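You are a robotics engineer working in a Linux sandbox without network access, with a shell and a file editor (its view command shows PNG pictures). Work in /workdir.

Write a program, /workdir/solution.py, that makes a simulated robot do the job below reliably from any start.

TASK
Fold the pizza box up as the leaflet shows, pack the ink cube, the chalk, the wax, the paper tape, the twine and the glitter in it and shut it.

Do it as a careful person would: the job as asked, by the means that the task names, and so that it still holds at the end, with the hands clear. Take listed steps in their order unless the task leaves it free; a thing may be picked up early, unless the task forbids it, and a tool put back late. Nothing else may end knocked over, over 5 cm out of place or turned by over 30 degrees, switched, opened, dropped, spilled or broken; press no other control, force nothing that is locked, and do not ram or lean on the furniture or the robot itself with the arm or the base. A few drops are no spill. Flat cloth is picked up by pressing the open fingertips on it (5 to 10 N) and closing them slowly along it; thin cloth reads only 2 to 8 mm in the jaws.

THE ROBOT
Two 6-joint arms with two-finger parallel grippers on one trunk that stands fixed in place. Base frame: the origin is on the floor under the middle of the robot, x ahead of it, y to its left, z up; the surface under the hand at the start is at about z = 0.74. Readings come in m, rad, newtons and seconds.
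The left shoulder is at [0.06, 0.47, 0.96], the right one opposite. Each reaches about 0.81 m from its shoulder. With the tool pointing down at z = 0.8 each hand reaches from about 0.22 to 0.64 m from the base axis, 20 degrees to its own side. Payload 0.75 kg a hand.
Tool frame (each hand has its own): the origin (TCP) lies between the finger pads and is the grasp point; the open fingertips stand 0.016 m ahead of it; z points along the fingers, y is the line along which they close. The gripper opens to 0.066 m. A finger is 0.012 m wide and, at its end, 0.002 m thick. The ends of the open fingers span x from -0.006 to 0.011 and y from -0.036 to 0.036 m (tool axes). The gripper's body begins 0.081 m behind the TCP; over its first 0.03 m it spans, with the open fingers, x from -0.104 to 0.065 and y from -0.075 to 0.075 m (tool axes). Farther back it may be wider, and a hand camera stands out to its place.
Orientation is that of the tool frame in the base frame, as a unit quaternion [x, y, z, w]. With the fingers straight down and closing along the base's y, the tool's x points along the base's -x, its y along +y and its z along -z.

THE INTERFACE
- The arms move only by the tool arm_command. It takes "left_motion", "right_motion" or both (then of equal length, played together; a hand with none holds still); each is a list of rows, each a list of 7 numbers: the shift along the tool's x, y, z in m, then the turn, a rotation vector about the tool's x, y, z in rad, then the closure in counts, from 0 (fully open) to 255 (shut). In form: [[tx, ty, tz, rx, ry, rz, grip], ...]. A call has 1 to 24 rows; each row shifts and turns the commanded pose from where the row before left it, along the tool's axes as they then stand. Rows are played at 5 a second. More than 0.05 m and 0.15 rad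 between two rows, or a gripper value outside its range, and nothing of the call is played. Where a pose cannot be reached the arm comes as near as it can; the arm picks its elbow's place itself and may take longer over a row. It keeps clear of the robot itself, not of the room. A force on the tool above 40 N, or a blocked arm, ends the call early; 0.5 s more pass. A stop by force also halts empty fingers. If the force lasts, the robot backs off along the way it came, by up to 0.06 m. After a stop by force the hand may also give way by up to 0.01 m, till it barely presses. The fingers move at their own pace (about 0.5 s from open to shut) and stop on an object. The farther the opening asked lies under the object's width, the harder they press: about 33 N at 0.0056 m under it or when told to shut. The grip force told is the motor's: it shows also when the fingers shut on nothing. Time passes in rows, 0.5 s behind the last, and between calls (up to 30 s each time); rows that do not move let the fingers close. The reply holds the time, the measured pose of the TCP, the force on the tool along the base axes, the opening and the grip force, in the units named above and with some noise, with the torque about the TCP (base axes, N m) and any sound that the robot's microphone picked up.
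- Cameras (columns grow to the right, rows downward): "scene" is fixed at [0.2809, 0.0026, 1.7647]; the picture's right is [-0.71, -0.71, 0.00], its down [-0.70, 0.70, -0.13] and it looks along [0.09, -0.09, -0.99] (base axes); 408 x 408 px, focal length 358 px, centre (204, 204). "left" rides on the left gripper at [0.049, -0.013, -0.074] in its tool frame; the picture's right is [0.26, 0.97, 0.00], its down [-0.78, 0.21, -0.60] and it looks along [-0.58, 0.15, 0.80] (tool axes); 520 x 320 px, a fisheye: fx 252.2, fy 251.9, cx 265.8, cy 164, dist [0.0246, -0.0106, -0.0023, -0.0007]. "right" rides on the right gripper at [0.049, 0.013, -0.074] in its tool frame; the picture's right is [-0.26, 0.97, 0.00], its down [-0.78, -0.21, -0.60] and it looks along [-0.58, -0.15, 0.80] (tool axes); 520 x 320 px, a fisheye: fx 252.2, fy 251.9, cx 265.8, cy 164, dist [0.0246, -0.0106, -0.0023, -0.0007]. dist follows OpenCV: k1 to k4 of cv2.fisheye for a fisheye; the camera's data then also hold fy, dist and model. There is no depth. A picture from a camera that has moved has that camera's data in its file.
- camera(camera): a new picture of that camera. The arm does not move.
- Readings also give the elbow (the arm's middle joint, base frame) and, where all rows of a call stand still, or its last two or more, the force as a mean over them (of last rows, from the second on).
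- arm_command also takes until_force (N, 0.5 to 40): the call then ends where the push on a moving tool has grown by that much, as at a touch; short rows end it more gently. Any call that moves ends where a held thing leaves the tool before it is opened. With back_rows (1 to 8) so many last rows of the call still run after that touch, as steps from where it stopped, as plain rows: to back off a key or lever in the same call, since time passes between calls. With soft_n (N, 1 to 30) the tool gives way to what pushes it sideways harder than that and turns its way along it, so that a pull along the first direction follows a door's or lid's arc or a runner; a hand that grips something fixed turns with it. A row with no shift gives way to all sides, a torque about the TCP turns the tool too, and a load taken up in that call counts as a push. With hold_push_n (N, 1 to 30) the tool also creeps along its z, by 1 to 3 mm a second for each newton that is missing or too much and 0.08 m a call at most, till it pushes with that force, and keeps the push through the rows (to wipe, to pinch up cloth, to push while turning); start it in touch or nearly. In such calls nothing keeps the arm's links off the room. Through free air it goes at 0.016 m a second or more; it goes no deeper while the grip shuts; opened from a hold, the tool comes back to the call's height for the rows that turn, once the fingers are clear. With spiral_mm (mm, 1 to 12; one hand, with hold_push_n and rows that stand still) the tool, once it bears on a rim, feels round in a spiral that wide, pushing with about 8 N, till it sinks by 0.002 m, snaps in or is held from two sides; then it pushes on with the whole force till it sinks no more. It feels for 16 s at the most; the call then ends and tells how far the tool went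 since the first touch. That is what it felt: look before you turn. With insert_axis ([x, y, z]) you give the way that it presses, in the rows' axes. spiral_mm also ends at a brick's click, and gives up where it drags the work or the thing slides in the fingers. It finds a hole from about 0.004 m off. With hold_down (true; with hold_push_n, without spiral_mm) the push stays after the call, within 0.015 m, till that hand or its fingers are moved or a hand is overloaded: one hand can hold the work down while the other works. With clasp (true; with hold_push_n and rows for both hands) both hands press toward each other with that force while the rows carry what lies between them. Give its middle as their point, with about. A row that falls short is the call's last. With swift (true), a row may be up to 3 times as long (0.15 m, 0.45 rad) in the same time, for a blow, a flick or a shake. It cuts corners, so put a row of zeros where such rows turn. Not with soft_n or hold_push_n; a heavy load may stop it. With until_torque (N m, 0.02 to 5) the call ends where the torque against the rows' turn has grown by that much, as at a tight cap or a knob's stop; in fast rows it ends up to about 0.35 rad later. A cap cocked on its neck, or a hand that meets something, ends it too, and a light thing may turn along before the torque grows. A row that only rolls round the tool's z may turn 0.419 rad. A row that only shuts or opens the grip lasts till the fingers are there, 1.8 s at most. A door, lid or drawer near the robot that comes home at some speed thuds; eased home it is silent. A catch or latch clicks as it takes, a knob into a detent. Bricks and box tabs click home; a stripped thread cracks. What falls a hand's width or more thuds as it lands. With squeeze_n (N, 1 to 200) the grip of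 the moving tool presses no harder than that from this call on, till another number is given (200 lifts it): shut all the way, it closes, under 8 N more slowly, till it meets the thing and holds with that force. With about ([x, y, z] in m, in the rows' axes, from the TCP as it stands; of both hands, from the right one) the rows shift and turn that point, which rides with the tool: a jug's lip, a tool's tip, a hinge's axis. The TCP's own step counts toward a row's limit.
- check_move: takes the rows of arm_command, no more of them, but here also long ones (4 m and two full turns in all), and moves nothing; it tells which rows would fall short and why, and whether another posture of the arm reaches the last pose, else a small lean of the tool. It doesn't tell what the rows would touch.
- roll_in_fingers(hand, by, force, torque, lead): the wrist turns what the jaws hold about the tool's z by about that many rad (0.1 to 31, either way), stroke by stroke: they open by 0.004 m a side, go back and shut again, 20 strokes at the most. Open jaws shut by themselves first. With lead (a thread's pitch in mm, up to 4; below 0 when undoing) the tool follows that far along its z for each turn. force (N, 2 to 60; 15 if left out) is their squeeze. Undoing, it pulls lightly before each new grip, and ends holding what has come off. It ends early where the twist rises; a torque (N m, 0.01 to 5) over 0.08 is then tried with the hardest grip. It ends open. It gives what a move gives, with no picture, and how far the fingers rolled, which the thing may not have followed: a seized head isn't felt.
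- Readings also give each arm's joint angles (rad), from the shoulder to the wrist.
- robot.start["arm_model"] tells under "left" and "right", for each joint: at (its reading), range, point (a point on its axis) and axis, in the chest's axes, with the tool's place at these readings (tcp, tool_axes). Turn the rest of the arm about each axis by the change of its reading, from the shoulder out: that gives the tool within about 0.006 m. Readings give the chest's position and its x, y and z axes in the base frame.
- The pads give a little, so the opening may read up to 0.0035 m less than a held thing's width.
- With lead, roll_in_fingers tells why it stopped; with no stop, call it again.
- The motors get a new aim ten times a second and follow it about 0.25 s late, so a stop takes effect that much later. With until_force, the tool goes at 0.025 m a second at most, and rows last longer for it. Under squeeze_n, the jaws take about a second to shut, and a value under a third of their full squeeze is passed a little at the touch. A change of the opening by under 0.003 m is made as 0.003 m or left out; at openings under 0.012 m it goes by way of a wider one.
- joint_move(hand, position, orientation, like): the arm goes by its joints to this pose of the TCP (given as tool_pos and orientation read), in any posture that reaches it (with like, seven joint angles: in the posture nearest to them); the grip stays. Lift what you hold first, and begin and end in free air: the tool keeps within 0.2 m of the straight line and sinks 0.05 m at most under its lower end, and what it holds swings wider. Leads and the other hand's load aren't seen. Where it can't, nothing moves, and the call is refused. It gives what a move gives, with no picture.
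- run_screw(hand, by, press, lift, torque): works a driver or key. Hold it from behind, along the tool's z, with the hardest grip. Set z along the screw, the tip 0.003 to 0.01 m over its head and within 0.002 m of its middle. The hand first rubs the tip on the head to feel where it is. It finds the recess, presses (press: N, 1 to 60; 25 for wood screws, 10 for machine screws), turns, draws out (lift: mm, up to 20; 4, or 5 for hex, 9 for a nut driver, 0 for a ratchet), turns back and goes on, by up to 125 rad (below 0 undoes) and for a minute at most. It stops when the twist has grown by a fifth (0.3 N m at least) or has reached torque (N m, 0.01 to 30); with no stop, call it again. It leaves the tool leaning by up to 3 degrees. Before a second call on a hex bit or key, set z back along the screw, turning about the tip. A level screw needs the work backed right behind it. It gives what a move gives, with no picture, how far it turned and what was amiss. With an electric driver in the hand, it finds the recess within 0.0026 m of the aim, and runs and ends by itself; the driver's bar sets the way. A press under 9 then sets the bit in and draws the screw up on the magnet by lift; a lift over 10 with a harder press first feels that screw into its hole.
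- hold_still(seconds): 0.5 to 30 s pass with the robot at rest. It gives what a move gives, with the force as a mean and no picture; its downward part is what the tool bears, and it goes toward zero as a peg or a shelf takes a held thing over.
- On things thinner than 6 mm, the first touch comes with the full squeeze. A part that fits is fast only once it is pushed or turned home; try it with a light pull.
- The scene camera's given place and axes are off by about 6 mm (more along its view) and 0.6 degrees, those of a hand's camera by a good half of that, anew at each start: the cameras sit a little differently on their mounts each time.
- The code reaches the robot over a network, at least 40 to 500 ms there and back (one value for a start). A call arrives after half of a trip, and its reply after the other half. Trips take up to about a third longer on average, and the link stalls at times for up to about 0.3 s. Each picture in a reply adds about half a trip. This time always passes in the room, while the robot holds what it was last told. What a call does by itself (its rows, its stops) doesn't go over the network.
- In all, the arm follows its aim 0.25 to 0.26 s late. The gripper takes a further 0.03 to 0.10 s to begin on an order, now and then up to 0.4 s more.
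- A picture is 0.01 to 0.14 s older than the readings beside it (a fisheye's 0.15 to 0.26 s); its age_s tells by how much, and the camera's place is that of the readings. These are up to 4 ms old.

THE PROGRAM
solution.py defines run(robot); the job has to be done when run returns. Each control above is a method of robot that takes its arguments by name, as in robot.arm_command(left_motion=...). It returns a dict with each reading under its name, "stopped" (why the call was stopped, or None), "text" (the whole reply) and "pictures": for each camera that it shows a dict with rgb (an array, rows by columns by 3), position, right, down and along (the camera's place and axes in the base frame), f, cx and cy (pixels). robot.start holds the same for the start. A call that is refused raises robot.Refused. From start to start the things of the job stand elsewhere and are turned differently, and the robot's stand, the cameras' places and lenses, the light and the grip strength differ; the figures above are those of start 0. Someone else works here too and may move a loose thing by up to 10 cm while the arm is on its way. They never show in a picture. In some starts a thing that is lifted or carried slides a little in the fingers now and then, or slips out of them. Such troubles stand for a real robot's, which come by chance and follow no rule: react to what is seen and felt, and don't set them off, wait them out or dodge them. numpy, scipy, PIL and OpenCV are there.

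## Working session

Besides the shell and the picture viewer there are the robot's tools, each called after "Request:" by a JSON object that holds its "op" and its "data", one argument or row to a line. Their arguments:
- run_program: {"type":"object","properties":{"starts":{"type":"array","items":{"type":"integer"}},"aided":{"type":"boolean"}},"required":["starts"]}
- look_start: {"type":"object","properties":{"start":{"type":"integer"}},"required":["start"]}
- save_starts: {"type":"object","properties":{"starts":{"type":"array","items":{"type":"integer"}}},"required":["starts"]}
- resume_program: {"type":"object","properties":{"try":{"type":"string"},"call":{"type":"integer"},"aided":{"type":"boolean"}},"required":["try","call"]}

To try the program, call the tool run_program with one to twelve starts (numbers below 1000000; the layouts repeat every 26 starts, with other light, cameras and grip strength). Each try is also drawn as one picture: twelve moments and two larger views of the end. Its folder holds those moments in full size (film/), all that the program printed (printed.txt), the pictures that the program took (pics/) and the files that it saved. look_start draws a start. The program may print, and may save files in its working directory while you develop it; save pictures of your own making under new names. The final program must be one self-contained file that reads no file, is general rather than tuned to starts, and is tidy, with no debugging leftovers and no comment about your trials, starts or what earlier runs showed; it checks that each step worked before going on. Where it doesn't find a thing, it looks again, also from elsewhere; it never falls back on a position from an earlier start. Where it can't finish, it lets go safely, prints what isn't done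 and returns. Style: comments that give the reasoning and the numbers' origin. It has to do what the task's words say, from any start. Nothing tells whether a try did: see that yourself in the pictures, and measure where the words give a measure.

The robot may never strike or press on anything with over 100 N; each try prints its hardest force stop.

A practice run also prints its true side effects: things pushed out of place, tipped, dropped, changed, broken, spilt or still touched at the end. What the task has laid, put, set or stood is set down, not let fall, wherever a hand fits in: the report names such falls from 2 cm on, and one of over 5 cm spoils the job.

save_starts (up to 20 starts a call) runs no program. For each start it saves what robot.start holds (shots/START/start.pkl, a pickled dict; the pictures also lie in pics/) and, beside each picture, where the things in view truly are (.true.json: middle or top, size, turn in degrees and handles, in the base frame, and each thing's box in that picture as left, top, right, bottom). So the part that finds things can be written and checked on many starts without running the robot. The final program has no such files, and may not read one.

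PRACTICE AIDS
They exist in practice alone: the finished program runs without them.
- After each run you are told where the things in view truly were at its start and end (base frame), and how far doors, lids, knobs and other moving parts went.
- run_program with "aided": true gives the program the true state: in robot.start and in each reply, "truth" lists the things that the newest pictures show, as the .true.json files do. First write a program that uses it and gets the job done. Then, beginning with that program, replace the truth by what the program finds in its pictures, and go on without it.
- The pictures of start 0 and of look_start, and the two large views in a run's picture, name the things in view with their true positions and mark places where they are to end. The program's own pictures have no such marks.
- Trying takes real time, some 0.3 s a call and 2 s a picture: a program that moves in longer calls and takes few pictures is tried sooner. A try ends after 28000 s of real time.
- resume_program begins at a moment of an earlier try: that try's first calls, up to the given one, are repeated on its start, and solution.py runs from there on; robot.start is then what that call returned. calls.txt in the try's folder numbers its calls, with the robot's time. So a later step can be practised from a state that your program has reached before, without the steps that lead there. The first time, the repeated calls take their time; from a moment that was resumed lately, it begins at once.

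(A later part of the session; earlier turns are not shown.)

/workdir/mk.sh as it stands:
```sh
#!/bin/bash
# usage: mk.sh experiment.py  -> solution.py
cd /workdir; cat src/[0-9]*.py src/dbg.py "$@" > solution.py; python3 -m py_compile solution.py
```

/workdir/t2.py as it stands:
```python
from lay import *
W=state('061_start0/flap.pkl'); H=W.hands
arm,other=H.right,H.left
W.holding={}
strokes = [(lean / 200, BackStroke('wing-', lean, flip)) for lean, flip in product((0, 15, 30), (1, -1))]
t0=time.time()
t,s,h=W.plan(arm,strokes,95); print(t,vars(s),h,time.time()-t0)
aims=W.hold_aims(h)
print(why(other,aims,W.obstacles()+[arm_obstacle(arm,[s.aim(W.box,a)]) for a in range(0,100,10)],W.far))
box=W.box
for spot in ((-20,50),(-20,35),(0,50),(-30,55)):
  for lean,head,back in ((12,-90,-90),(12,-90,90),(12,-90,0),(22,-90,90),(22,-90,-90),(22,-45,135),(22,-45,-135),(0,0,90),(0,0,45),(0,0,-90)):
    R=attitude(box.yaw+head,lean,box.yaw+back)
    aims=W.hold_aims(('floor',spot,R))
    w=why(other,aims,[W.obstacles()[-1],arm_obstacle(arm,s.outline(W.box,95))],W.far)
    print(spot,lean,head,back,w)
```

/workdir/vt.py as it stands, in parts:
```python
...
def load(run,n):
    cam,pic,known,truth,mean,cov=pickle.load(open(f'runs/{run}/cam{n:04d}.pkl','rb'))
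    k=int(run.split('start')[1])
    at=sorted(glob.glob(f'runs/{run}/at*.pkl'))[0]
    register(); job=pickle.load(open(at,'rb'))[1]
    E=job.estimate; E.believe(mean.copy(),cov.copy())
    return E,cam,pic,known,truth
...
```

```bash
cd /workdir; cat src/70_job.py
```

```text
# ---------------------------------------------------------------- looking and getting about

class Workshop:
    """What the robot knows of the table, how it finds that out, and how the hands get about."""

    def __init__(self, robot):
        self.hands = Hands(robot)
        self.arms = list(self.hands.arms.values())
        self.estimate = Estimate(self.hands.arms)
        self.boards, self.leaflet = [], None
        self.casts = {"left": [], "right": [], "scene": []}
        self.loose, self.stowed = {}, {}                 # sightings of things: on the table, and in the box's own frame
        self.holder, self.pressure = None, HOLD          # the arm that presses the box down, and what it is told (N)

    @property
    def box(self):
        return self.estimate.box()

    def clutter(self, but=None):
        """All that stands beside the box and in it."""
        boards = [line_of(corners[i], corners[i - 1], 0.005) for corners in self.boards for i in range(4)]
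        things = [seen.foot + share * rim_of(seen) + UP * seen.shape.height * MM
                  for thing, seen in self.things.items() if thing != but for share in (1, 0.5)]
        leaflet = []
        if self.leaflet:                 # it leans back by a quarter of its height or more, and is 0.3 m high
            foot = line_of(*self.leaflet, 0.012)
            leaflet = [foot + h * (UP + 0.25 * toward(bearing(foot[-1] - foot[0]) - 90)) for h in np.arange(0, 0.3, 0.012)]
        return [Obstacle(np.vstack(parts), *room) for parts, room in
                ((boards, (0.005, -0.002)), (things, (0.008, 0.0)), (leaflet, (0.016, 0.005))) if parts]

    def obstacles(self, box, without=(), but=None):
        return self.clutter(but) + [Obstacle(box.standing([name for name in NAMES if name not in without]), 0.008)]

    def home(self, arm):
        """Over its own shoulder's side of the table, where it hides nothing from the scene camera."""
        return Aim(np.array([0.28, arm.side * 0.5, 0.95]), attitude(0, 0, 0), OPEN)

    def travel(self, arm, end, more=()):
        """Bring a hand through free air to an aim, clear of the box, the other arm and any more obstacles."""
        if not arm.in_step or arm.solve([arm.goal])[1] < 0:
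            with suppress(FellShort):
                self.hands.jump(arm, arm.risen(arm.now, 0))
        other, start = self.hands.other(arm), arm.goal
        wide_berth = [obstacle.allowing(start) for obstacle in (
            *self.obstacles(self.box), arm_obstacle(other, [other.goal]), *more, Obstacle(self.box.standing(), 0.03))]

        def crossing(height, by_home):
            stops = [arm.risen(a, TABLE_Z + height - a.p[2]) for a in (start, end)]
            stops[1:1] = [self.home(arm)] * by_home
            return stops[:1] + [aim for a, b in zip(stops, stops[1:]) for aim in swing(arm, a, b._replace(width=end.width))]

        def cost(way, limit):
            total = max(crowding(arm, line(a, b, 0.02), wide_berth[:-1], limit) for a, b in ((start, way[0]), (way[-1], end)))
            return total + crowding(arm, through(way, 0.012), wide_berth, limit - total)

        found = cheapest([(height / 2 + 0.3 * by_home, crossing(height, by_home))
                          for height in (0, 0.08, 0.13, 0.18, 0.23) for by_home in (0, 1)], cost, 1, 2 * NO_ROOM)
        if not found:
            raise Blocked(f"no free way for the {arm.name} hand")
        way = found[0][1]
        with suppress(FellShort):
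            self.hands.follow({arm: line(start, way[0]) + way[1:] + line(way[-1], end)}, rest=1)
        if not arm.in_step or np.linalg.norm(arm.now.p - end.p) > 0.01:
            self.hands.jump(arm, end)
        self.estimate.drift(arm)

    def park(self, arm):
        if np.linalg.norm(arm.goal.p - self.home(arm).p) > 0.05:
            self.travel(arm, self.home(arm))

    def park_both(self):
        """Either hand may be in the other's way."""
        with suppress(Blocked):
            self.park(self.hands.left)
        self.park(self.hands.right)
        self.park(self.hands.left)

    def turn_to(self, arm, target, distance=0.1, roll=0, doubts=()):
        """Bring a hand's camera to where it shows the target beyond the open fingertips. The box may be in any of the
        states `doubts`."""
        card = Obstacle(np.vstack([self.box.bent(state).standing(carried_by(next(iter(state))) if state else NAMES) for state in ({}, *doubts)]), 0.03, 0.012)
        away, options = bearing(target - arm.chain.shoulder), []
        for lean, swerve, turned, more in product((10, 25, 40), (0, -30, 30), range(-180, 180, 45), (0, 0.04, 0.08)):
            R = attitude(away + swerve, lean, away + swerve + turned)
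            aim = Aim(target - R @ [-0.25, 0, 1] * (distance + more), R, OPEN)
            options.append((abs(wrap(swerve + turned - roll)) / 200 + lean / 300 + abs(swerve) / 300 + 5 * more, [aim]))
        self.park(self.hands.other(arm))
        _, aims = roomiest(arm, options, self.clutter() + [card])
        if aims is None:
            raise Failed(f"the {arm.name} hand finds no place to look from")
        self.travel(arm, aims[0], [card] if doubts else [])

    def shoot(self, camera):
        """A picture, from a hand only while that stands still, and its colours."""
        picture = self.hands.picture(camera)
        colours = Colours(picture, self.casts[camera])
        if camera != "scene" and self.hands.arms[camera].opening > OPEN - 0.001:
            self.estimate.see_fingers(camera, picture, colours)
        return picture, colours

    def look(self, arm, sought=(), reach=30):
        """Refine the belief by a hand's picture, and tell whether the box was made out in it. `sought` lists the
        states to try for creases that may lie far from the belief."""
        estimate, (picture, colours) = self.estimate, self.shoot(arm.name)
        before = estimate.mean.copy(), estimate.cov.copy()
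        loose = [name for state in sought[:1] for crease in state for name in carried_by(crease)]

        def misfits(box):
            """From above, a lid that stands open has much the outline of a shut one; its label tells them apart."""
            return lid_misfits(view, box, colours) if sought and "lid" in sought[0] else 0

        mean, cov, view, share = estimate.fit(arm.name, picture, colours, reach, [name for name in NAMES if name not in loose])
        if sought:
            box = estimate.box(mean)
            estimate.expect(max(sought, key=lambda state: edge_score(view, box.bent(state), colours, NAMES) - 3 * misfits(box.bent(state))), 3)
            mean, cov, view, share = estimate.fit(arm.name, picture, colours, reach)
        box = estimate.box(mean)
        made_out = share > 0.5 and misfits(box) < 10 and (not sought or edge_score(view, box, colours, loose) >= 6)
        estimate.believe(*((mean, cov) if made_out else before))
        return made_out

    def nearest_arm(self, point):
        return min(self.arms, key=lambda arm: np.linalg.norm(point - arm.chain.shoulder))

    def measure(self, sought, arm=None):
        """Find the angles of some creases: by a hand that is over them, else from other places."""
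        if arm and self.look(arm, sought):
            return
        self.withdraw()
        self.survey(sought)
        self.estimate.loosen(0.003, 1)                   # from above, a wrong angle passes for a shift of the box
        first = next(iter(sought[0]))
        for roll in (0, 70, -70):
            middle = self.box.on(first, RINGS[first].mean(0))
            self.turn_to(self.nearest_arm(middle), middle, 0.08, roll, some(sought, 12))
            if self.look(self.nearest_arm(middle), sought):
                return
        raise Failed(f"the {first} is not to be made out")

    def watch(self, picture, colours, turns_tried=range(-24, 25, 4), sought=()):
        """Find the box in a picture from the scene camera, as it is believed or in one of some states. Tells whether it
        is no longer where it was believed."""
        estimate, view = self.estimate, self.estimate.view("scene", picture)
        found = [(*find_box(view, colours, self.box.bent(state), turns_tried), state) for state in ({}, *sought)]
        move, score, still, _, state = max(found, key=lambda find: find[3] - 50 * bool(find[4]))
        estimate.expect(state, 6)
        moved = score > still + 0.1 and score > 0.3
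        if moved:
            estimate.loosen(0.02, 6, move)
            estimate.believe(*estimate.fit("scene", picture, colours, 5)[:2])
        return moved

    def overview(self):
        """A picture from the scene camera with the hands out of the way, and its colours. A camera that stands off to
        one side has that side's arm before it in any posture; what that hides is taken from a second picture."""
        self.park_both()
        picture = self.hands.picture("scene")
        for arm in self.arms:
            if arm.side * picture["position"][1] > 0.4:
                self.travel(arm, self.home(arm)._replace(p=np.array([0.34, arm.side * 0.16, 1.03])))
                both = picture["rgb"], self.hands.picture("scene")["rgb"]
                first, second = (cv2.erode(rgb.mean(-1), disc(3)) for rgb in both)
                picture = {**picture, "rgb": np.where((first > 0.6 * second)[..., None], *both)}
                self.park(arm)
        return picture, Colours(picture, self.casts["scene"])

    def survey(self, sought=()):
        """Find all that is on the table."""
        estimate, (picture, colours) = self.estimate, self.overview()
        self.watch(picture, colours, range(-60, 61, 3), some(sought, 5))
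        estimate.unsettle(sought[0] if sought else [], 10)
        mean, cov, view, share = estimate.fit("scene", picture, colours, 5)
        if share < 0.4:
            raise Failed("the box is not to be seen")
        estimate.believe(mean, cov)
        self.boards = find_boards(view, colours)
        self.leaflet = find_leaflet(view, colours, box_outlines(self.box) + self.boards) or self.leaflet
        for thing in THINGS:
            if thing not in self.stowed:
                places = [(corners.mean(0), 0.14) for corners in self.boards]
                places += [(seen.foot, 0.06) for other, seen in self.loose.items() if other == thing]
                seen = max((find_thing(view, colours, thing, *place) for place in places), key=lambda s: s.score, default=None)
                if seen is None or seen.score < 0.3:     # it has been moved, or glare has bleached it
                    halves = (find_thing(view, colours, thing, np.array([0.45, y, TABLE_Z]), 0.27) for y in (0.27, -0.27))
                    elsewhere = max(halves, key=lambda s: s.score)
                    seen = elsewhere if seen is None or elsewhere.score > 0.6 else seen
                self.loose[thing] = seen

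    @property
    def things(self):
        """Where each thing is believed to be. Those in the box move with it."""
        box = self.box
        return {**self.loose, **{thing: seen._replace(foot=box.at(*seen.foot), yaw=seen.yaw + box.yaw) for thing, seen in self.stowed.items()}}

    def note(self, thing, seen):
        box = self.box
        self.stowed.pop(thing, None)
        self.loose[thing] = seen
        if depth_in("floor", box.local(seen.foot)) > 0:
            self.stowed[thing] = seen._replace(foot=box.local(seen.foot), yaw=seen.yaw - box.yaw)

    def packed(self, thing):
        """Whether a hand last saw a thing on the box's floor, clear of where the flap (x) and the wings (y) will go."""
        seen = self.things[thing]
        rim = self.box.local(seen.foot + rim_of(seen))
        return thing in self.stowed and -52 < rim[:, 0].min() and rim[:, 0].max() < 64 and np.abs(rim[:, 1]).max() < 78

    def calibrate(self):
        """Learn each arm's errors from views of the flat blank, nearer and nearer and with the wrist turned."""
        for arm in self.arms:
            for x, distance, roll in ((30, 0.2, 0), (60, 0.14, 80), (-20, 0.11, -80), (20, 0.09, 0)):
                self.turn_to(arm, self.box.at(x, 50 * arm.side, 0), distance, roll)
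                self.look(arm, reach=45)

    # -- holding the box down

    def hold(self, arm, aims):
        """Press the box down with the shut fingertips; the aims were made for the box as it is believed now."""
        box = self.box
        self.travel(arm, aims[0])
        self.look(arm)
        self.holder, self.pressure = arm, HOLD
        self.press(arm, box.carry(aims, self.box)[-1])

    def press(self, arm, aim):
        """Come down on something and push as the aim asks, counting from where the fingers truly meet it."""
        near, way = line(arm.goal, raised(aim, 0.006)), unit(aim.push)
        self.hands.follow({arm: near + line(near[-1], aim._replace(push=None), 0.003) + [aim._replace(push=f * way) for f in (3, 6)]})
        arm.set_out(arm.now)
        self.hands.follow({arm: [staying(push) for push in np.linspace(8 * way, aim.push, 4)[1:]]})

    def braced(self, arm, aims):
        """Both hands' parts when one pushes on the box. The one that holds it down keeps its pressure up, and pushes
        back in the direction in which its turret is soft; the table's friction bears the rest."""
        holder, hardest = self.holder, max((np.linalg.norm(aim.push) for aim in aims if aim.push is not None), default=0)
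        wanted = np.clip(hardest + 10, HOLD - 4, HOLD)
        self.pressure = np.clip(self.pressure + np.clip(0.5 * (wanted - holder.force[2]), -4, 3), HOLD - 10, HOLD + 8)
        soft = unit(np.cross(UP, holder.goal.p - holder.chain.shoulder))
        backs = [0 if aim.push is None else -0.65 * aim.push @ soft for aim in aims]
        return {arm: aims, holder: [staying(back * soft - self.pressure * UP) for back in backs]}

    def push(self, arm, aims):
        self.hands.follow(self.braced(arm, aims))
        if self.holder.force[2] < 10:                    # the robot has let both hands go slack without a word
            self.hands.start_anew()
            raise Failed("the hands have lost their hold")

    def let_go(self):
        arm, self.holder = self.holder, None
        if arm:
            lifted = raised(arm.goal, 0.008)
            self.hands.follow({arm: [raised(arm.goal, 0.003), lifted] + line(lifted, backed(arm.goal, 0.06))})

    def withdraw(self):
        """After a mishap: ease all pushes, let go of any card and lift both hands straight out, over all that may stand."""
        self.holder, top = None, TABLE_Z + (0.19 if self.box.angles["back"] > 20 else 0.1)
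        for arm in self.arms:
            with suppress(Failed, self.hands.robot.Refused):
                here = arm.now._replace(width=min(OPEN, arm.opening + 0.012) if arm.opening > 0.001 else 0.0)
                if here.p[2] < top:
                    out = arm.risen(backed(here, 0.02), 0.04)
                    self.hands.follow({arm: [here]}, rest=3, squeeze_n=200)
                    self.hands.move(arm, out, step=0.01)
                    self.hands.move(arm, arm.risen(out, top - out.p[2]))
        self.estimate.loosen(0.01, 5)
        self.estimate.unsettle(self.estimate.bent(), 4)


# ---------------------------------------------------------------- planning

Plan = namedtuple("Plan", "total stroke helps box")
# The slides that are weighed: along x and y, and the turn in degrees.
SLIDES = np.array(list(product(np.arange(-8, 9) * 0.015, np.arange(-7, 8) * 0.015, range(-56, 57, 8))))
STAY = np.zeros((1, 3))
Slide = namedtuple("Slide", "move bow")


def slide_way(slide, count):
    """So many moves along a slide. Turning, the blank needs more depth than at either end, so the way may bow
    toward the robot."""
    shares = np.linspace(0, 1, count)
    return np.outer(shares, slide.move) - np.outer(np.sin(np.pi * shares), [slide.bow, 0, 0])


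def off_centre(y):
    """What it costs the packing when the box is not midway between the arms."""
    return 60 * np.maximum(0, np.abs(y) - 0.01)


def slid(points, box, moves):
    """Points that ride with the box, after each of these moves."""
    return (points - box.origin) @ turns(UP, np.radians(-moves[:, 2])) + (box.origin + moves * [1, 1, 0])[:, None]


def corners_of(points):
    """The points that span the others as seen from above."""
    return points[cv2.convexHull(np.float32(points[:, :2]), returnPoints=False)[:, 0]]


def strain(arm, options, box, moves):
    """For each move of the box, the rough cost of an arm's best option (price, aims): by its reach and the base plate."""
    best = np.full(len(moves), np.inf)
    for price, aims in options:
        wrists = slid(np.array([aim.p + aim.R @ arm.chain.wrist_in_tool for aim in aims]), box, moves)
        room = arm.chain.span - np.linalg.norm(wrists - arm.chain.shoulder, axis=-1).max(1)
        points = np.vstack([hand_points(aim) for aim in aims])
        gap = slid(corners_of(points[points[:, 2] < PLATE_Z + 0.01]), box, moves)[..., 0].min(1) - PLATE_X
        pushes = [slid(np.array([aim.p, aim.p + aim.push]), box, moves) for aim in aims if aim.push is not None]
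        lag = np.max([arm.chain.lag(ends[:, 0], ends[:, 1] - ends[:, 0]) for ends in pushes], 0, initial=0)
        best = np.minimum(best, price + tight(room / 0.03) + tight(gap / 0.02) + overtaxed(lag))
    return best


class Planner(Workshop):
    """Picks the stroke for each step, and slides the box to where both hands have room for it."""

    def __init__(self, robot):
        super().__init__(robot)
        self.tried = Counter()                           # how often each manner of stroke has been begun

    def plan(self, box, strokes):
        """The stroke, with the other hand's part in it, that leaves the most room with the box in this pose."""
        best, still = Plan(NO_ROOM, None, None, box), self.obstacles(box, strokes[0].touches)
        # Card may lie under the base plate's overhang, but it cannot rise there.
        overhung = tight((strokes[0].card(box)[:, 0].min() - PLATE_X) / 0.015)
        good = [pair for arm in self.arms for pair in cheapest([(s.price + overhung, s) for s in strokes if s.arm is arm],
                                                               lambda s, limit: crowding(arm, s.outline(box), still, limit), 3)]
        for total, stroke in sorted(good, key=lambda pair: pair[0]):
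            other, helps = self.hands.other(stroke.arm), []
            for options, card, working in stroke.helps(box, other) if total < best.total else []:
                obstacles = [arm_obstacle(stroke.arm, working), Obstacle(card, 0.008), *stroke.hazards(box), *still[:-1]]
                more, aims = roomiest(other, options, obstacles, best.total - total)
                total, helps = total + more, helps + [aims]
            if total < best.total:
                best = Plan(total, stroke, helps, box)
        return best

    def gaps(self, box, moves):
        """For each move, the room (m) between the box and all beside it. Flat card can pass 4 cm under the base plate."""
        others = np.vstack([obstacle.points for obstacle in self.clutter()])
        others = others[(others[:, 2] < TABLE_Z + 0.03) & (np.abs(box.local(others)[:, :2]) > [69, 86]).any(1)][::2]
        seen_from_box = np.float32((others - box.origin - moves[:, None] * [1, 1, 0]) @ turns(UP, np.radians(moves[:, 2])) + box.origin)
        gaps = [slid(corners_of(points), box, moves)[..., 0].min(1) - PLATE_X + under
                for points, under in ((np.vstack(box_outlines(box)), 0.04), (box.standing(), -0.01)) if len(points)]
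        for names in (carried_by("lid"), set(NAMES) - set(carried_by("lid"))):
            points = np.vstack([box.on(name, RINGS[name]) for name in names])
            points = np.float32(points[points[:, 2] < TABLE_Z + 0.04, :2])
            if len(points) > 20:
                hull = cv2.approxPolyDP(cv2.convexHull(points), 0.001, True)[:, 0]
                normals = np.float32([unit([b[1] - a[1], a[0] - b[0]]) for a, b in zip(hull, np.roll(hull, -1, 0))])
                gaps.append((seen_from_box[..., :2] @ normals.T - (normals * hull).sum(1)).max(-1).min(-1))
        return np.min(gaps, 0)

    def grip_for(self, box, slide):
        """The cost, the arm and the aim for pinching a side wall and sliding the box by it."""
        best, lid = (NO_ROOM, None, None), Obstacle(box.standing(carried_by("back")), 0.008)
        for arm in self.arms:
            if box.angles["side" + arm.mark] > 65:
                options = []
                for price, aim in side_grips(box, arm):
                    way = [box.carry([aim], box.slid(move))[0] for move in slide_way(slide, 4)]
                    options.append((price + lid.price(hand_gap(aim, lid.points)), [raised(aim, 0.05), *way, raised(way[-1], 0.05)]))
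                total, aims = roomiest(arm, options, self.clutter(), best[0])
                best = (total, arm, aims[1]) if aims else best
        return best

    def better_place(self, strokes, now, centred):
        """The slide after which a step costs least, if that is under what it costs now."""
        box = self.box

        def guess(moves):
            least = np.inf
            for arm in {stroke.arm for stroke in strokes}:
                own, other = [s for s in strokes if s.arm is arm], self.hands.other(arm)
                helps = min(own, key=lambda s: s.price).helps(box, other)
                least = np.minimum(least, strain(arm, [(s.price, s.outline(box)) for s in own], box, moves)
                                   + sum(strain(other, options[::max(1, len(options) // 40) | 1], box, moves) for options, _, _ in helps))
            return least + centred * off_centre(box.origin[1] + moves[:, 1])

        return self.best_slide(guess, lambda move: self.plan(box.slid(move), strokes).total
                               + centred * off_centre(box.origin[1] + move[1]), now)

    def best_slide(self, guess, cost, now):
        """The slide with the least cost(move), if that is under the cost now. guess(moves) ranks many moves roughly."""
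        box = self.box
        gaps, least = self.gaps(box, SLIDES), min(0.003, self.gaps(box, STAY)[0] - 0.002)
        moves, gaps = SLIDES[gaps > least], gaps[gaps > least]
        # Square and midway between the arms, the box is more likely to suit the steps after this one, too.
        rough = (guess(moves) + 0.5 * tight((gaps - least) / (0.016 - least)) + np.abs(box.origin[1] + moves[:, 1])
                 + np.abs(box.yaw + moves[:, 2]) / 150 + 0.3 * np.linalg.norm(moves[:, :2], axis=1))
        best, tried = (now, None), []

        def weigh(move):
            slides = (Slide(move, bow) for bow in (0, 0.015, 0.03, 0.045))
            slide = next((slide for slide in slides if self.gaps(box, slide_way(slide, 12)).min() > least), None)
            if slide is None:
                return np.inf, None
            tried.append(move)
            effort = 0.3 + 0.3 * self.grip_for(box, slide)[0]
            return (effort + cost(move) if effort < 1.2 else np.inf), slide

        # Moves that differ well come first. Those between them are weighed only for as long as the room stays scant.
        for apart, enough, most in (([0.02, 0.02, 10], 1.5, 10), (0.001, 2.3, 80)):
            for move in moves[np.argsort(rough)[:300]]:
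                if len(tried) >= (3 if best[0] < enough else most):
                    break
                if not any((np.abs(move - old) < apart).all() for old in tried):
                    best = min(best, weigh(move), key=lambda pair: pair[0])
        return best[1]

    def slide(self, slide):
        """Take the box by a side wall and slide it over the table."""
        hands, planned = self.hands, self.box
        _, arm, grip = self.grip_for(planned, slide)
        touching = self.gaps(planned, STAY)[0] < 0.003
        self.park(hands.other(arm))
        self.arrive(arm, raised(grip._replace(width=OPEN), 0.05))
        box, end = self.box, planned.slid(slide.move)
        grip, = planned.carry([grip], box)
        move = np.array([*(end.origin - box.origin)[:2], end.yaw - box.yaw])
        hands.move(arm, grip, step=0.015)
        hands.follow({arm: [grip._replace(width=0.0)]}, rest=4, squeeze_n=15)
        if arm.opening < 0.0005:
            raise Failed("the fingers missed the side wall")
        way = slide_way(slide._replace(move=move), 6 + int(max((np.linalg.norm(move[:2]) + slide.bow) / 0.01, abs(move[2]) / 3)))
        hands.follow({arm: [box.carry([grip._replace(width=0.0)], box.slid(step))[0] for step in way]})
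        self.estimate.loosen(0.005, 3, move)
        hands.follow({arm: [arm.goal._replace(width=0.03)]}, rest=2, squeeze_n=200)
        hands.move(arm, raised(arm.goal._replace(width=OPEN), 0.05), rest=1)
        self.look(arm)
        if touching:                                     # a board whose corner lay on the blank may have come along
            self.survey()

    def arrive(self, arm, aim):
        """Go to where a hand starts work on the box, and make sure that the box is still there."""
        self.travel(arm, aim)
        if self.watch(*self.shoot("scene")):
            raise Failed("the box has been moved")
        if not self.look(arm):
            raise Failed(f"the {arm.name} hand does not make out the box")

    def arrange(self, strokes, centred=False):
        """The plan for a step, with the box slid to a better place if the room is scant here."""
        for stroke in strokes:                           # what has failed is best tried in another way
            stroke.price += 0.3 * self.tried[stroke.manner]
        plan = self.plan(self.box, strokes)
        for enough in (1.4, 2.0):
            cost = plan.total + centred * off_centre(self.box.origin[1])
            slide = self.better_place(strokes, cost, centred) if cost > enough else None
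            if slide is None:
                break
            self.slide(slide)
            plan = self.plan(self.box, strokes)
        if plan.stroke is None:
            raise NoRoom("the hands have no room for it")
        return plan

    def get_ready(self, strokes):
        """Plan a step, hold the box down and bring the working hand over its start."""
        self.let_go()
        plan = self.arrange(strokes)
        arm = plan.stroke.arm
        self.tried[plan.stroke.manner] += 1
        self.park(arm)
        self.hold(self.hands.other(arm), plan.box.carry(plan.helps[0], self.box))
        self.arrive(arm, plan.stroke.outline(self.box)[0])
        return plan
```

```bash
cd /workdir; cat tum.py; cat par.sh; cat ex/t2.py; ls runs/125_start100 | head -30; grep -nE "PRINT|!!" runs/125_start100/log.txt | head -30
```

```text
from lay import *
import sys
run=sys.argv[1]; nums=set(map(int,sys.argv[2:]))
W=shop(int(run.split('start')[1])%26,Job); E=W.estimate
casts={"left":[],"right":[],"scene":[]}
for f in sorted(glob.glob(f'runs/{run}/cam*.pkl')):
    if nums and int(f[-8:-4]) not in nums: continue
    cam,pic,known,truth,mean,cov=pickle.load(open(f,'rb'))
    C=Colours(pic,casts[cam])
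    if cam=='scene': continue
    E.believe(mean,cov); v=E.view(cam,pic)
    for t in THINGS:
        if t.name in truth and truth[t.name][4]>5:
            tr=truth[t.name]; near=W.on_ground(np.array(tr[:3]))
            uv=v.project(np.array(tr[:3]))
            if not(20<uv[0]<500 and 10<uv[1]<300): continue
            out=[find_thing(v,C,s,near,0.03) for s in [t]+tumbled(t)]
            print(f[-8:-4],t.name,'tilt',tr[4],'yaw',tr[3],uv.round(),[(s.shape[1:4],round(float(s.score),2),(1000*(s.foot-near))[:2].round().tolist(),round(s.yaw)) for s in out])
#!/bin/bash
# usage: par.sh run at cam first last code tries
python3 - "$@" <<'P'
import sys,json
a=sys.argv[1:]+['']*7
json.dump(dict(run=a[0],at=int(a[1]),cam=int(a[2]),first=a[3],last=a[4] or None,code=a[5],tries=int(a[6] or 2)),open('/workdir/ex/par.json','w'))
P
./mk.sh ex/t2.py


def run(robot):
    import json
    P = json.load(open("/workdir/ex/par.json"))
    d = "/workdir/runs/" + P["run"]
    job = resume_job(robot, f"{d}/at{P['at']:04d}.pkl")
    H, E = job.hands, job.estimate
    job.__dict__.setdefault("rolled", False)
    if P.get("cam"):
        cam, pic, known, truth, mean, cov = pickle.load(open(f"{d}/cam{P['cam']:04d}.pkl", "rb"))
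        E.believe(mean, cov)
        H.take(robot.start)
        job.holder = None
        for arm in job.arms:
            arm.restart(arm.q); arm.width = OPEN if arm.opening > 0.03 else 0.0
    exec(P.get("code", ""))
    job.TRIES = P.get("tries", 2)
    go_on(job, P["first"], P.get("last"))
at0000.pkl
at0024.pkl
at0060.pkl
at0105.pkl
at0123.pkl
at0139.pkl
at0157.pkl
at0173.pkl
at0223.pkl
at0275.pkl
at0319.pkl
at0354.pkl
at0443.pkl
at0473.pkl
at0486.pkl
at0500.pkl
calls.txt
cam0003.pkl
cam0005.pkl
cam0007.pkl
cam0010.pkl
cam0012.pkl
cam0015.pkl
cam0017.pkl
cam0020.pkl
cam0022.pkl
cam0024.pkl
cam0026.pkl
cam0031.pkl
cam0032.pkl
242:   !! call 271 heard click, click
365:PRINT fold the lid's flap up: it does not give
477:PRINT pack the chalk: it is never where it was just seen
491:PRINT pack the chalk: it is no longer there
518:PRINT pack the chalk: it is never where it was just seen
535:PRINT pack the chalk: it is no longer there
560:PRINT pack the chalk: it is never where it was just seen
574:PRINT pack the chalk: the fingers did not get it
578:PRINT Not done: pack the chalk; pack the wax; pack the paper tape; pack the twine; pack the glitter; see that all is in the box; shut the lid
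```

```bash
cd /workdir; grep -nE "PRINT|!!" runs/125_start95/log.txt | head -30; cat src/dbg.py | sed -n 1,219p
```

```text
240:   !! call 273 heard click, click
290:PRINT fold the left wing up: not as it should be yet
313:PRINT fold the left wing up: not as it should be yet
336:PRINT fold the left wing up: not as it should be yet
360:PRINT fold the left wing up: not as it should be yet
383:PRINT fold the left wing up: not as it should be yet
406:PRINT fold the left wing up: not as it should be yet
412:PRINT Not done: fold the left wing up; fold the right wing up; fold the lid's flap up; raise the back wall; make room for the lid; pack the ink cube; pack the chalk; pack the wax; pack the paper tape; pack the twine; pack the glitter; see that all is in the box; shut the lid


# ---- development helpers
import pickle, time, sys, types, traceback
np.set_printoptions(precision=1, suppress=True, linewidth=200)
TN = {"right side": "side-", "left side": "side+", "right back ear": "back ear-", "left back ear": "back ear+",
      "right front ear": "front ear-", "left front ear": "front ear+", "right lid wing": "wing-", "left lid wing": "wing+",
      "back wall": "back", "front wall": "front", "wall top": "top", "inner wall": "inner", "lid": "lid", "lid flap": "flap"}
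short = lambda k: k.replace("front ear", "fe").replace("back ear", "be").replace("side", "s").replace("wing", "w")
LOGF = None


def log(*a):
    global LOGF
    if LOGF is None:
        LOGF = open("log.txt", "a")
    print(*a, file=LOGF, flush=True)


def truth_of(reply):
    out = {}
    for t in reply.get("truth") or []:
        n = t["name"]
        if n == "pizza box":
            out["box"] = (*t["centre"], wrap(t["yaw"] + 90), t["tilt"])
        elif n.startswith("pizza box ") and "now" in t:
            out[TN.get(n[10:], n[10:])] = t["now"]
        elif n in [x.name for x in THINGS]:
            out[n] = (*t["centre"], t["yaw"], t.get("tilt", 0))
    return out


def draw(view, box, tg=None, sc=2):
    im = cv2.resize(view.picture["rgb"][..., ::-1], None, fx=sc, fy=sc, interpolation=cv2.INTER_CUBIC)
    for n in NAMES:
        uv = view.project(box.on(n, RINGS[n]))
        cv2.polylines(im, [np.round(np.clip((uv + 0.5) * sc - 0.5, -4000, 4000) * 8).astype("i4")], True, (255, 128, 0), 1, cv2.LINE_AA, 3)
    if tg is not None:
        for u in tg:
            cv2.circle(im, tuple(np.round((u + 0.5) * sc - 0.5).astype(int)), 1, (0, 200, 0), -1)
    return im


class Counting:
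    def __init__(self, robot):
        self._r, self.n, self.start, self.Refused, self.truth = robot, 0, robot.start, robot.Refused, {}
        self.known, self.job, self.t = {}, None, 0

    def __getattr__(self, name):
        def call(**kw):
            try:
                r = getattr(self._r, name)(**kw)
            except self.Refused as e:
                log("   !! refused after call", self.n, name, str(e)[:200]); raise
            self.n += 1
            self.t = r.get("t", self.t)
            self.truth = truth_of(r); self.known.update(self.truth)
            if name == "camera" and self.job is not None:
                E = self.job.estimate
                pickle.dump((kw["camera"], r["pictures"][kw["camera"]], dict(self.known), dict(self.truth), E.mean.copy(), E.cov.astype("f8")), open(f"cam{self.n:04d}.pkl", "wb"))
            if r.get("stopped"):
                log("   !! call", self.n, name, "stopped:", r["stopped"][:150])
            if r.get("heard"):
                log("   !! call", self.n, "heard", r["heard"])
            for l in r["text"].split("\n"):
                if name != "camera" and l and not l.startswith(("left_", "right_", "t:", "chest", "left joints", "right joints", "stops so far", "stopped", "heard", "truth")):
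                    log("   !! call", self.n, "text:", l[:250])
            if VERBOSE and name == "arm_command" and self.job is not None:
                PENDING.append(self.n)
            return r
        return call


VERBOSE, PENDING = True, []


def register():
    m = types.ModuleType("devsol")
    for k, v in list(globals().items()):
        if isinstance(v, type) and v.__module__ in ("<run_path>", "__main__", "solution", "devsol", "lay", "builtins", __name__):
            v.__module__ = "devsol"
            setattr(m, k, v)
    sys.modules["devsol"] = m


def save_state(name, job):
    register()
    keep, job.hands.robot = job.hands.robot, None
    pickle.dump((keep.n, job), open(name + ".pkl", "wb"))
    job.hands.robot = keep


def load_state(path, robot):
    register()
    Sighting.__new__.__defaults__ = (None,)
    robot.n, job = pickle.load(open(path, "rb"))
    for d in (job.loose, job.stowed):
        for k, v in d.items(): d[k] = v._replace(shape=v.shape or k)
    job.__dict__.setdefault("spent", {thing: [] for thing in THINGS})
    job.hands.robot, robot.job = robot, job
    job.__dict__.setdefault("pressure", HOLD); job.__dict__.setdefault("tried", Counter()); job.__dict__.setdefault("casts", {"left": [], "right": [], "scene": []})
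    for a in job.arms:
        if a.chain.low[4] < 0: a.chain.low, a.chain.high = a.chain.low + 0.12, a.chain.high - 0.12; a.chain.low[4] = 0.2
    if "things" in job.__dict__:
        old, job.loose, job.stowed = job.__dict__.pop("things"), {}, {}
        for k, v in old.items(): job.note(k, v)
    return job


def tstr(W, both=False):
    t = W.hands.robot.truth
    f = (lambda k: f"{short(k)}={round(t[k])}/{round(W.box.angles[k])}") if both else (lambda k: f"{short(k)}={round(t[k])}")
    return " ".join(f(k) for k in CREASES if k in t and (abs(t[k]) > 1.5 or both and abs(W.box.angles[k]) > 2))


def err(W):
    t = W.hands.robot.truth.get("box")
    return np.r_[(W.box.origin - t[:3])[:2] * 1000, W.box.yaw - t[3]] if t else "?"


def _wrap(cls, name, after=None, before=None):
    old = getattr(cls, name)
    def new(self, *a, **k):
        if before: before(self, *a, **k)
        t0 = time.process_time()
        out = old(self, *a, **k)
        if after: after(self, out, time.process_time() - t0, *a, **k)
        return out
    setattr(cls, name, new)


def _n(W): return f"[{W.hands.robot.n}]"
def _pose(b): return np.r_[b.origin[:2] * 1000, b.yaw].round()


def instrument():
    def fit(E, out, dt, camera, *a, **k): E.last = f"{out[3]:.2f}"
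    _wrap(Estimate, "fit", fit)
    _wrap(Workshop, "look", lambda W, out, dt, arm, sought=None, **k: log(_n(W), "look", arm.name[0], list(sought[0]) if sought else "", out, W.estimate.last, "err", err(W), tstr(W, True), f"{dt:.1f}s"))
    _wrap(Workshop, "watch", lambda W, out, dt, *a: out and log(_n(W), "watch: MOVED", _pose(W.box), err(W)))
    def survey(W, out, dt, *a):
        t = W.hands.robot.truth
        log(_n(W), "survey", _pose(W.box), W.estimate.last, err(W), "boards", len(W.boards), "leaflet", W.leaflet and np.round(np.array(W.leaflet)[:, :2] * 1000).tolist(),
            " ".join(f"{k.name[:5]}:{s.score:.2f}" + (f"/{np.linalg.norm(s.foot[:2] - t[k.name][:2]) * 1000:.0f}" if k.name in t else "") for k, s in W.things.items()), f"{dt:.1f}s")
    _wrap(Workshop, "survey", survey)
    _wrap(Planner, "slide", None, lambda W, s: log(_n(W), "slide", _pose(W.box), "by", s.move * [1000, 1000, 1], "bow", s.bow))
    def arranged(W, plan, dt, strokes, **k):
        s = plan.stroke
        log(_n(W), f"plan {s.name} {s.arm.name} {plan.total:.2f} st={s.station} sw={s.sideways} flip={s.flip} up={getattr(s, 'upright', '')} end={s.end:.0f}", _pose(plan.box),
            [plan.box.local(h[-1].p).round() for h in plan.helps], f"{dt:.1f}s")
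    _wrap(Planner, "arrange", arranged)
    _wrap(Folder, "lift_edge", lambda W, out, dt, s: log(_n(W), "lifted", round(out[0]), "LOST" * int(out[1]), tstr(W)))
    def sight(W, out, dt, view, colours, thing, near, radius, **k):
        t, s = W.hands.robot.truth.get(thing.name), W.things[thing]
        log(_n(W), "sight", thing.name, "" if s.shape == thing else s.shape[1:4], out, f"{s.score:.2f}", (s.foot * 1000).round(), round(s.yaw), "local", W.box.local(s.foot).round(), "err", t and ((s.foot[:2] - t[:2]) * 1000).round(), t and round(t[3]), t and t[4])
    _wrap(Packer, "sight", sight)
    global find_thing
    old_find = find_thing
    def find_thing(view, colours, thing, near, *a):
        out = old_find(view, colours, thing, near, *a)
        if sys._getframe(1).f_code.co_name == "pick": log("LAST", thing.name, f"{out.score:.2f}", ((out.foot - near) * 1000).round())
        return out
    _wrap(Packer, "plan_errand", lambda W, out, dt, thing: log(_n(W), "errand none") if not (e := out[1]) else log(_n(W), "errand %.2f" % out[0], e.arm.name, e.slot, "via", len(e.via), "lean", round(np.degrees(np.arccos(-e.grasp.R[2, 2]))), "jaws", round(bearing(e.grasp.R[:, 1])), "->", round(bearing(e.place.R[:, 1]) - W.box.yaw), f"{dt:.1f}s"))

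    def followed(H, out, dt, paths, *a, **k):
        W = H.robot.job
        if W is None or min(arm.goal.p[2] for arm in paths) > TABLE_Z + 0.11 and not sys._getframe(2).f_code.co_name.endswith("lid"): return
        f = sys._getframe(2)
        while f.f_code.co_name in ("move", "push", "rub", "new", "press"): f = f.f_back
        log("     ", _n(W), f.f_code.co_name, *[f"{arm.name[0]} {W.box.local(arm.now.p).round()} lag {((arm.now.p - arm.goal.p) @ W.box.axes * 1000).round()} F {arm.force.round()} o {arm.opening * 1000:.0f}" for arm in paths], "|", tstr(W), err(W))
    _wrap(Hands, "follow", followed)
    def begin(W, step):
        log(f"== {_n(W)} t={W.hands.robot.t:.0f} cpu={time.process_time():.0f} {step.what}")
        save_state(f"at{W.hands.robot.n:04d}", W)
    _wrap(Job, "carry_out", None, begin)
    _wrap(Workshop, "withdraw", None, lambda W: log(_n(W), "WITHDRAW", "".join(traceback.format_exception(sys.last_exc)[-3:]) if getattr(sys, "last_exc", None) else ""))
    global print
    import builtins
    def print(*a, **k):
        if "file" not in k: log("PRINT", *a)
        builtins.print(*a, **k)


def start_job(robot):
    instrument()
    robot = Counting(robot)
    job = robot.job = Job(robot)
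    return job


def resume_job(robot, path):
    instrument()
    return load_state(path, Counting(robot))


def go_on(job, first, last=None):
    """Carry out the steps from the one whose words hold `first`, up to and with the one that holds `last`."""
    steps = job.steps(job.arms)
    names = [s.what for s in steps]
    i = [k for k, n in enumerate(names) if first in n][0]
    j = [k for k, n in enumerate(names) if last in n][-1] if last else len(names)
    for s in steps[i:j + 1]:
        if not job.carry_out(s):
            print("gave up:", s.what); return False
    return True


_run = run


def run(robot):
    instrument()
    robot = Counting(robot)
    init = Job.__init__
    def new(self, r):
        init(self, r); robot.job = self
    Job.__init__ = new
    _run(robot)
    log("END", robot.n, robot.t, time.process_time())
```

```bash
cd /workdir; sed -n 448,480p runs/125_start100/log.txt | cut -c1-230; sed -n 268,292p runs/125_start95/log.txt | cut -c1-260
```

```text
      [491] pick l [-13. 308.  10.] lag [ 1.  3. -2.] F [ 1. -2.  5.] o 62 | front=89 top=87 inner=92 back=42 s+=89 w+=97 [ 6.9 -4.4 -0.5]
      [492] pick l [-13. 308.   9.] lag [ 1.  3. -2.] F [ 2. -2.  5.] o 32 | front=89 top=87 inner=92 back=42 s+=89 w+=97 [ 6.9 -4.4 -0.5]
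      [493] pack l [-23.  50.  63.] lag [-1. -1. -0.] F [-7. 10.  1.] o 32 | front=89 top=87 inner=92 back=42 s+=89 s-=89 fe-=90 be-=86 [ 6.9 -4.4 -0.5]
[494] look l  True 0.80 err [ 7.  -3.8 -0.4] front=89/90 top=87/90 inner=92/89 back=42/43 s+=89/89 be+=86/86 s-=89/88 fe-=90/89 0.2s
      [495] set_down l [-22.  49.   4.] lag [-0. -1. -0.] F [ 2. -2.  4.] o 32 | front=89 top=87 inner=92 back=42 s+=89 be+=86 s-=89 fe-=90 [ 7.  -3.8 -0.4]
      [496] set_down l [-23.  50.   3.] lag [-1. -0. -1.] F [ 2. -2.  5.] o 40 | front=89 top=87 inner=92 back=42 s+=89 be+=86 s-=89 fe-=90 [ 7.  -3.8 -0.4]
      [497] set_down l [-23.  50.  53.] lag [-1.  0. -1.] F [-0.  1. -8.] o 40 | front=89 top=87 inner=92 back=42 s+=89 be+=86 s-=89 fe-=90 [ 7.  -4.8 -0.4]
      [498] set_down l [-22.  49.  65.] lag [-0. -1.  1.] F [ 1. -3. -6.] o 66 | front=89 top=87 inner=92 back=42 s+=89 be+=86 s-=89 fe-=90 [ 7.  -4.8 -0.4]
[499] look l  True 0.98 err [ 6.9 -5.  -0.3] front=89/90 top=87/90 inner=92/89 back=42/43 s+=89/89 be+=86/86 s-=89/88 fe-=90/89 0.3s
[500] sight ink cube  True 1.12 [297.  51. 743.] 2 local [-23.  47.   3.] err [ 6. -5.] -85 0
== [500] t=1271 cpu=170 pack the chalk
[500] errand 1.26 left (34, 0) via 0 lean 0 jaws -87 -> -90 0.9s
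      [503] travel l [ 57. 296.  69.] lag [ 2.  1. -2.] F [ 9. -5. -5.] o 66 | top=87 inner=92 back=42 s+=89 be+=86 w+=97 [ 6.9 -5.  -0.3]
[504] sight chalk  False 0.94 [355. 304. 748.] 93 local [ 55. 294.   8.] err [ 2. -5.] -93 0
[507] sight chalk (24, 18, 36) True 0.92 [339. 314. 748.] 82 local [ 40. 305.   8.] err [-14.   5.] -93 0
[507] errand none
[509] sight chalk (24, 18, 36) True 0.99 [337. 316. 748.] 84 local [ 38. 307.   8.] err [-16.   7.] -93 0
[509] errand 1.83 left (34, 50) via 0 lean 30 jaws 84 -> 0 0.6s
[509] errand 1.83 left (34, 50) via 0 lean 30 jaws 84 -> 0 0.8s
      [510] travel l [ 11. 312.  73.] lag [ 1. -0. -2.] F [ 1. -1.  3.] o 66 | front=89 top=87 inner=92 back=42 s+=89 w+=97 [ 6.9 -5.  -0.3]
[511] sight chalk (24, 18, 36) True 1.05 [324. 307. 748.] 82 local [ 24. 300.   8.] err [-29.  -2.] -93 0
[511] errand 0.16 left (34, 50) via 0 lean 15 jaws 83 -> 90 0.4s
      [512] travel l [ 39. 297.  77.] lag [ 1.  1. -2.] F [-8.  3.  0.] o 66 | top=87 inner=92 back=42 s+=89 be+=86 w+=97 [ 6.9 -5.  -0.3]
[513] sight chalk (24, 18, 36) False 1.05 [324. 307. 748.] 82 local [ 24. 300.   8.] err [-29.  -2.] -93 0
[515] sight chalk (24, 18, 36) True 1.00 [336. 316. 748.] 76 local [ 37. 308.   8.] err [-17.   7.] -93 0
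[515] errand 1.43 left (34, 50) via 0 lean 15 jaws 76 -> 90 0.4s
      [516] travel l [ 51. 304.  77.] lag [ 1.  1. -2.] F [-9.  4. -0.] o 66 | top=87 back=42 flap=71 s+=89 fe+=90 w+=97 [ 6.9 -5.  -0.3]
[517] sight chalk (24, 18, 36) False 1.00 [336. 316. 748.] 76 local [ 37. 308.   8.] err [-17.   7.] -93 0
[519] sight chalk (24, 18, 36) True 0.98 [337. 315. 748.] 81 local [ 38. 306.   8.] err [-16.   6.] -93 0
PRINT pack the chalk: it is never where it was just seen
[519] WITHDRAW 
[524] survey [324.   6.   4.] 0.88 [ 7.4 -4.9 -0.7] boards 2 leaflet [[680.0, -359.0], [623.0, 110.0]] ink c:1.12/9 chalk:0.94/5 wax:0.78/9 paper:0.58/8 twine:0.90/9 glitt:0.91/519 6.1s
      [525] travel l [35. 23. 80.] lag [-2. -1. -0.] F [ 1. -2.  4.] o 66 | top=87 inner=92 back=42 s+=89 be+=86 w+=97 be-=86 [ 7.4 -4.9 -0.7]
      [305] catch_edge l [159.  79.   4.] lag [-5. -2. -0.] F [ 4. 14. -9.] o 66 r [162. -31.   3.] lag [-1. -1. -1.] F [ 9. -3. 29.] o 0 | be+=84 be-=85 [-2.8 -2.1 -0. ]
      [306] lift_edge l [159.  78.   5.] lag [-5. -0. -0.] F [ 13.   8. -10.] o 66 r [162. -32.   3.] lag [-1. -1. -1.] F [ 9. -2. 29.] o 0 | be+=84 be-=85 [-2.8 -2.1 -0. ]
      [307] lift_edge l [159.  78.   6.] lag [-5. -0.  0.] F [  6.  14. -10.] o 66 r [162. -32.   3.] lag [-1. -1. -1.] F [ 7. -6. 28.] o 0 | be+=84 w+=2 be-=85 [-2.8 -2.1 -0. ]
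      [308] lift_edge l [159.  78.   6.] lag [-5. -0.  0.] F [  4.  14. -11.] o 66 r [162. -32.   3.] lag [-1. -1. -1.] F [ 4. -7. 28.] o 0 | be+=84 w+=4 be-=85 [-2.8 -2.1 -0. ]
      [309] lift_edge l [158.  78.   8.] lag [-5. -0.  1.] F [ -2.  20. -10.] o 66 r [162. -32.   3.] lag [-1. -2. -1.] F [ 8. -6. 28.] o 0 | s+=89 be+=84 w+=7 be-=85 [-2.8 -1.1 -0. ]
      [310] lift_edge l [159.  77.   8.] lag [-5. -0.  0.] F [ 3. 16. -9.] o 66 r [162. -32.   3.] lag [-1. -2. -1.] F [ 8. -6. 29.] o 0 | s+=89 be+=84 w+=8 be-=85 [-2.8 -1.1 -0. ]
      [311] lift_edge l [159.  77.   9.] lag [-5. -0.  1.] F [  6.  15. -10.] o 66 r [162. -33.   3.] lag [-1. -2. -1.] F [ 7. -6. 28.] o 0 | s+=89 be+=84 w+=9 be-=85 [-2.8 -1.1 -0. ]
      [312] lift_edge l [159.  77.  11.] lag [-5. -0.  2.] F [-1. 20. -8.] o 66 r [162. -33.   3.] lag [-1. -2. -2.] F [11. -5. 29.] o 0 | s+=89 be+=84 w+=12 be-=85 [-2.8 -1.1 -0. ]
      [313] lift_edge l [159.  76.  11.] lag [-5. -1.  1.] F [ 6. 12. -9.] o 66 r [162. -33.   3.] lag [-1. -2. -1.] F [ 4. -8. 28.] o 0 | s+=89 be+=84 w+=13 be-=85 [-2.8 -1.1 -0. ]
      [314] lift_edge l [160.  76.  13.] lag [-4. -1.  2.] F [ 0. 18. -9.] o 66 r [162. -33.   3.] lag [-1. -2. -1.] F [ 5. -9. 30.] o 0 | s+=89 be+=84 w+=17 be-=85 [-2.8 -1.1 -0. ]
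      [315] lift_edge l [160.  74.  17.] lag [-4. -2.  4.] F [-1. 18. -5.] o 66 r [162. -33.   3.] lag [-1. -3. -1.] F [ 8. -5. 27.] o 0 | s+=89 be+=84 w+=24 be-=85 [-2.8 -1.1 -0. ]
      [316] lift_edge l [164.  83.  14.] lag [ 1. -2.  4.] F [ 12. -10.  -6.] o 66 r [162. -33.   3.] lag [-1. -3. -1.] F [ 3.  1. 25.] o 0 | be+=84 w+=10 be-=85 [-2.8 -1.1 -0. ]
      [317] lift_edge l [164.  85.  49.] lag [0. 0. 5.] F [ 1. -0. -7.] o 66 | be+=84 w+=10 be-=85 [-2.8 -1.1 -0. ]
[317] lifted 23  be+=84 w+=10 be-=85
[318] look l  True 0.89 err [-3.4 -3.1 -0.5] be+=84/84 w+=10/8 be-=85/85 0.2s
      [319] stand_up l [164.  80.   9.] lag [ 0. -0.  5.] F [-10.  15.   4.] o 66 r [163. -30.   3.] lag [-1. -3. -1.] F [ 3. -1. 26.] o 0 | be+=84 w+=10 be-=85 [-3.4 -3.1 -0.5]
      [320] stand_up l [161.  66.  30.] lag [ -3. -10.   9.] F [15. -8. -6.] o 46 r [163. -30.   3.] lag [-1. -3. -1.] F [ 6. -2. 25.] o 0 | s+=89 be+=84 w+=80 be-=85 [-3.4 -3.1 -0.5]
      [321] bend_flap l [152.  43.  14.] lag [-12.  -9.  -1.] F [-10.  10.   3.] o 24 r [163. -30.   3.] lag [-1. -3. -1.] F [ 2. -2. 24.] o 0 | s+=89 be+=84 w+=51 be-=85 [-3.4 -3.1 -0.5]
      [322] bend_flap l [154.  43.  12.] lag [-10.  -8.  -1.] F [-8.  8.  4.] o 24 r [163. -30.   3.] lag [-1. -3. -1.] F [-2. -4. 27.] o 0 | s+=89 be+=84 w+=51 be-=85 [-3.4 -3.1 -0.5]
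      [324] bend_flap l [165.  77.  69.] lag [ 1. -0.  6.] F [-0. -0. -6.] o 24 r [163. -30.   3.] lag [-1. -3. -1.] F [-1. -1. 23.] o 0 | be+=84 w+=51 s-=89 be-=85 [-3.4 -3.1 -0.5]
      [325] bend_flap l [166.  77.  72.] lag [ 2. -1.  8.] F [ 9. -7. -5.] o 66 | be+=84 w+=51 s-=89 be-=85 [-3.4 -3.1 -0.5]
[326] look l ['wing+'] True 0.99 err [-4.  -1.8 -0.5] be+=84/84 w+=51/54 s-=89/89 be-=85/85 0.6s
PRINT fold the left wing up: not as it should be yet
[326] WITHDRAW 
      [327] withdraw l [168.  74.  78.] lag [ 1. -1.  7.] F [ 0. -0. -6.] o 66 | be+=84 w+=51 s-=89 be-=85 [-4.  -1.8 -0.5]
```

```bash
cd /workdir; export OMP_NUM_THREADS=1 OPENBLAS_NUM_THREADS=1; python3 - <<'P'
import pickle,cv2,numpy as np
ims=[]
for n in (504,507):
    cam,pic,*_=pickle.load(open(f'runs/125_start100/cam{n:04d}.pkl','rb'))
    ims.append(cv2.resize(pic['rgb'][...,::-1],None,fx=1.6,fy=1.6))
cv2.imwrite('v/c100.png',np.vstack(ims))
P
```

```text
(no output)
```

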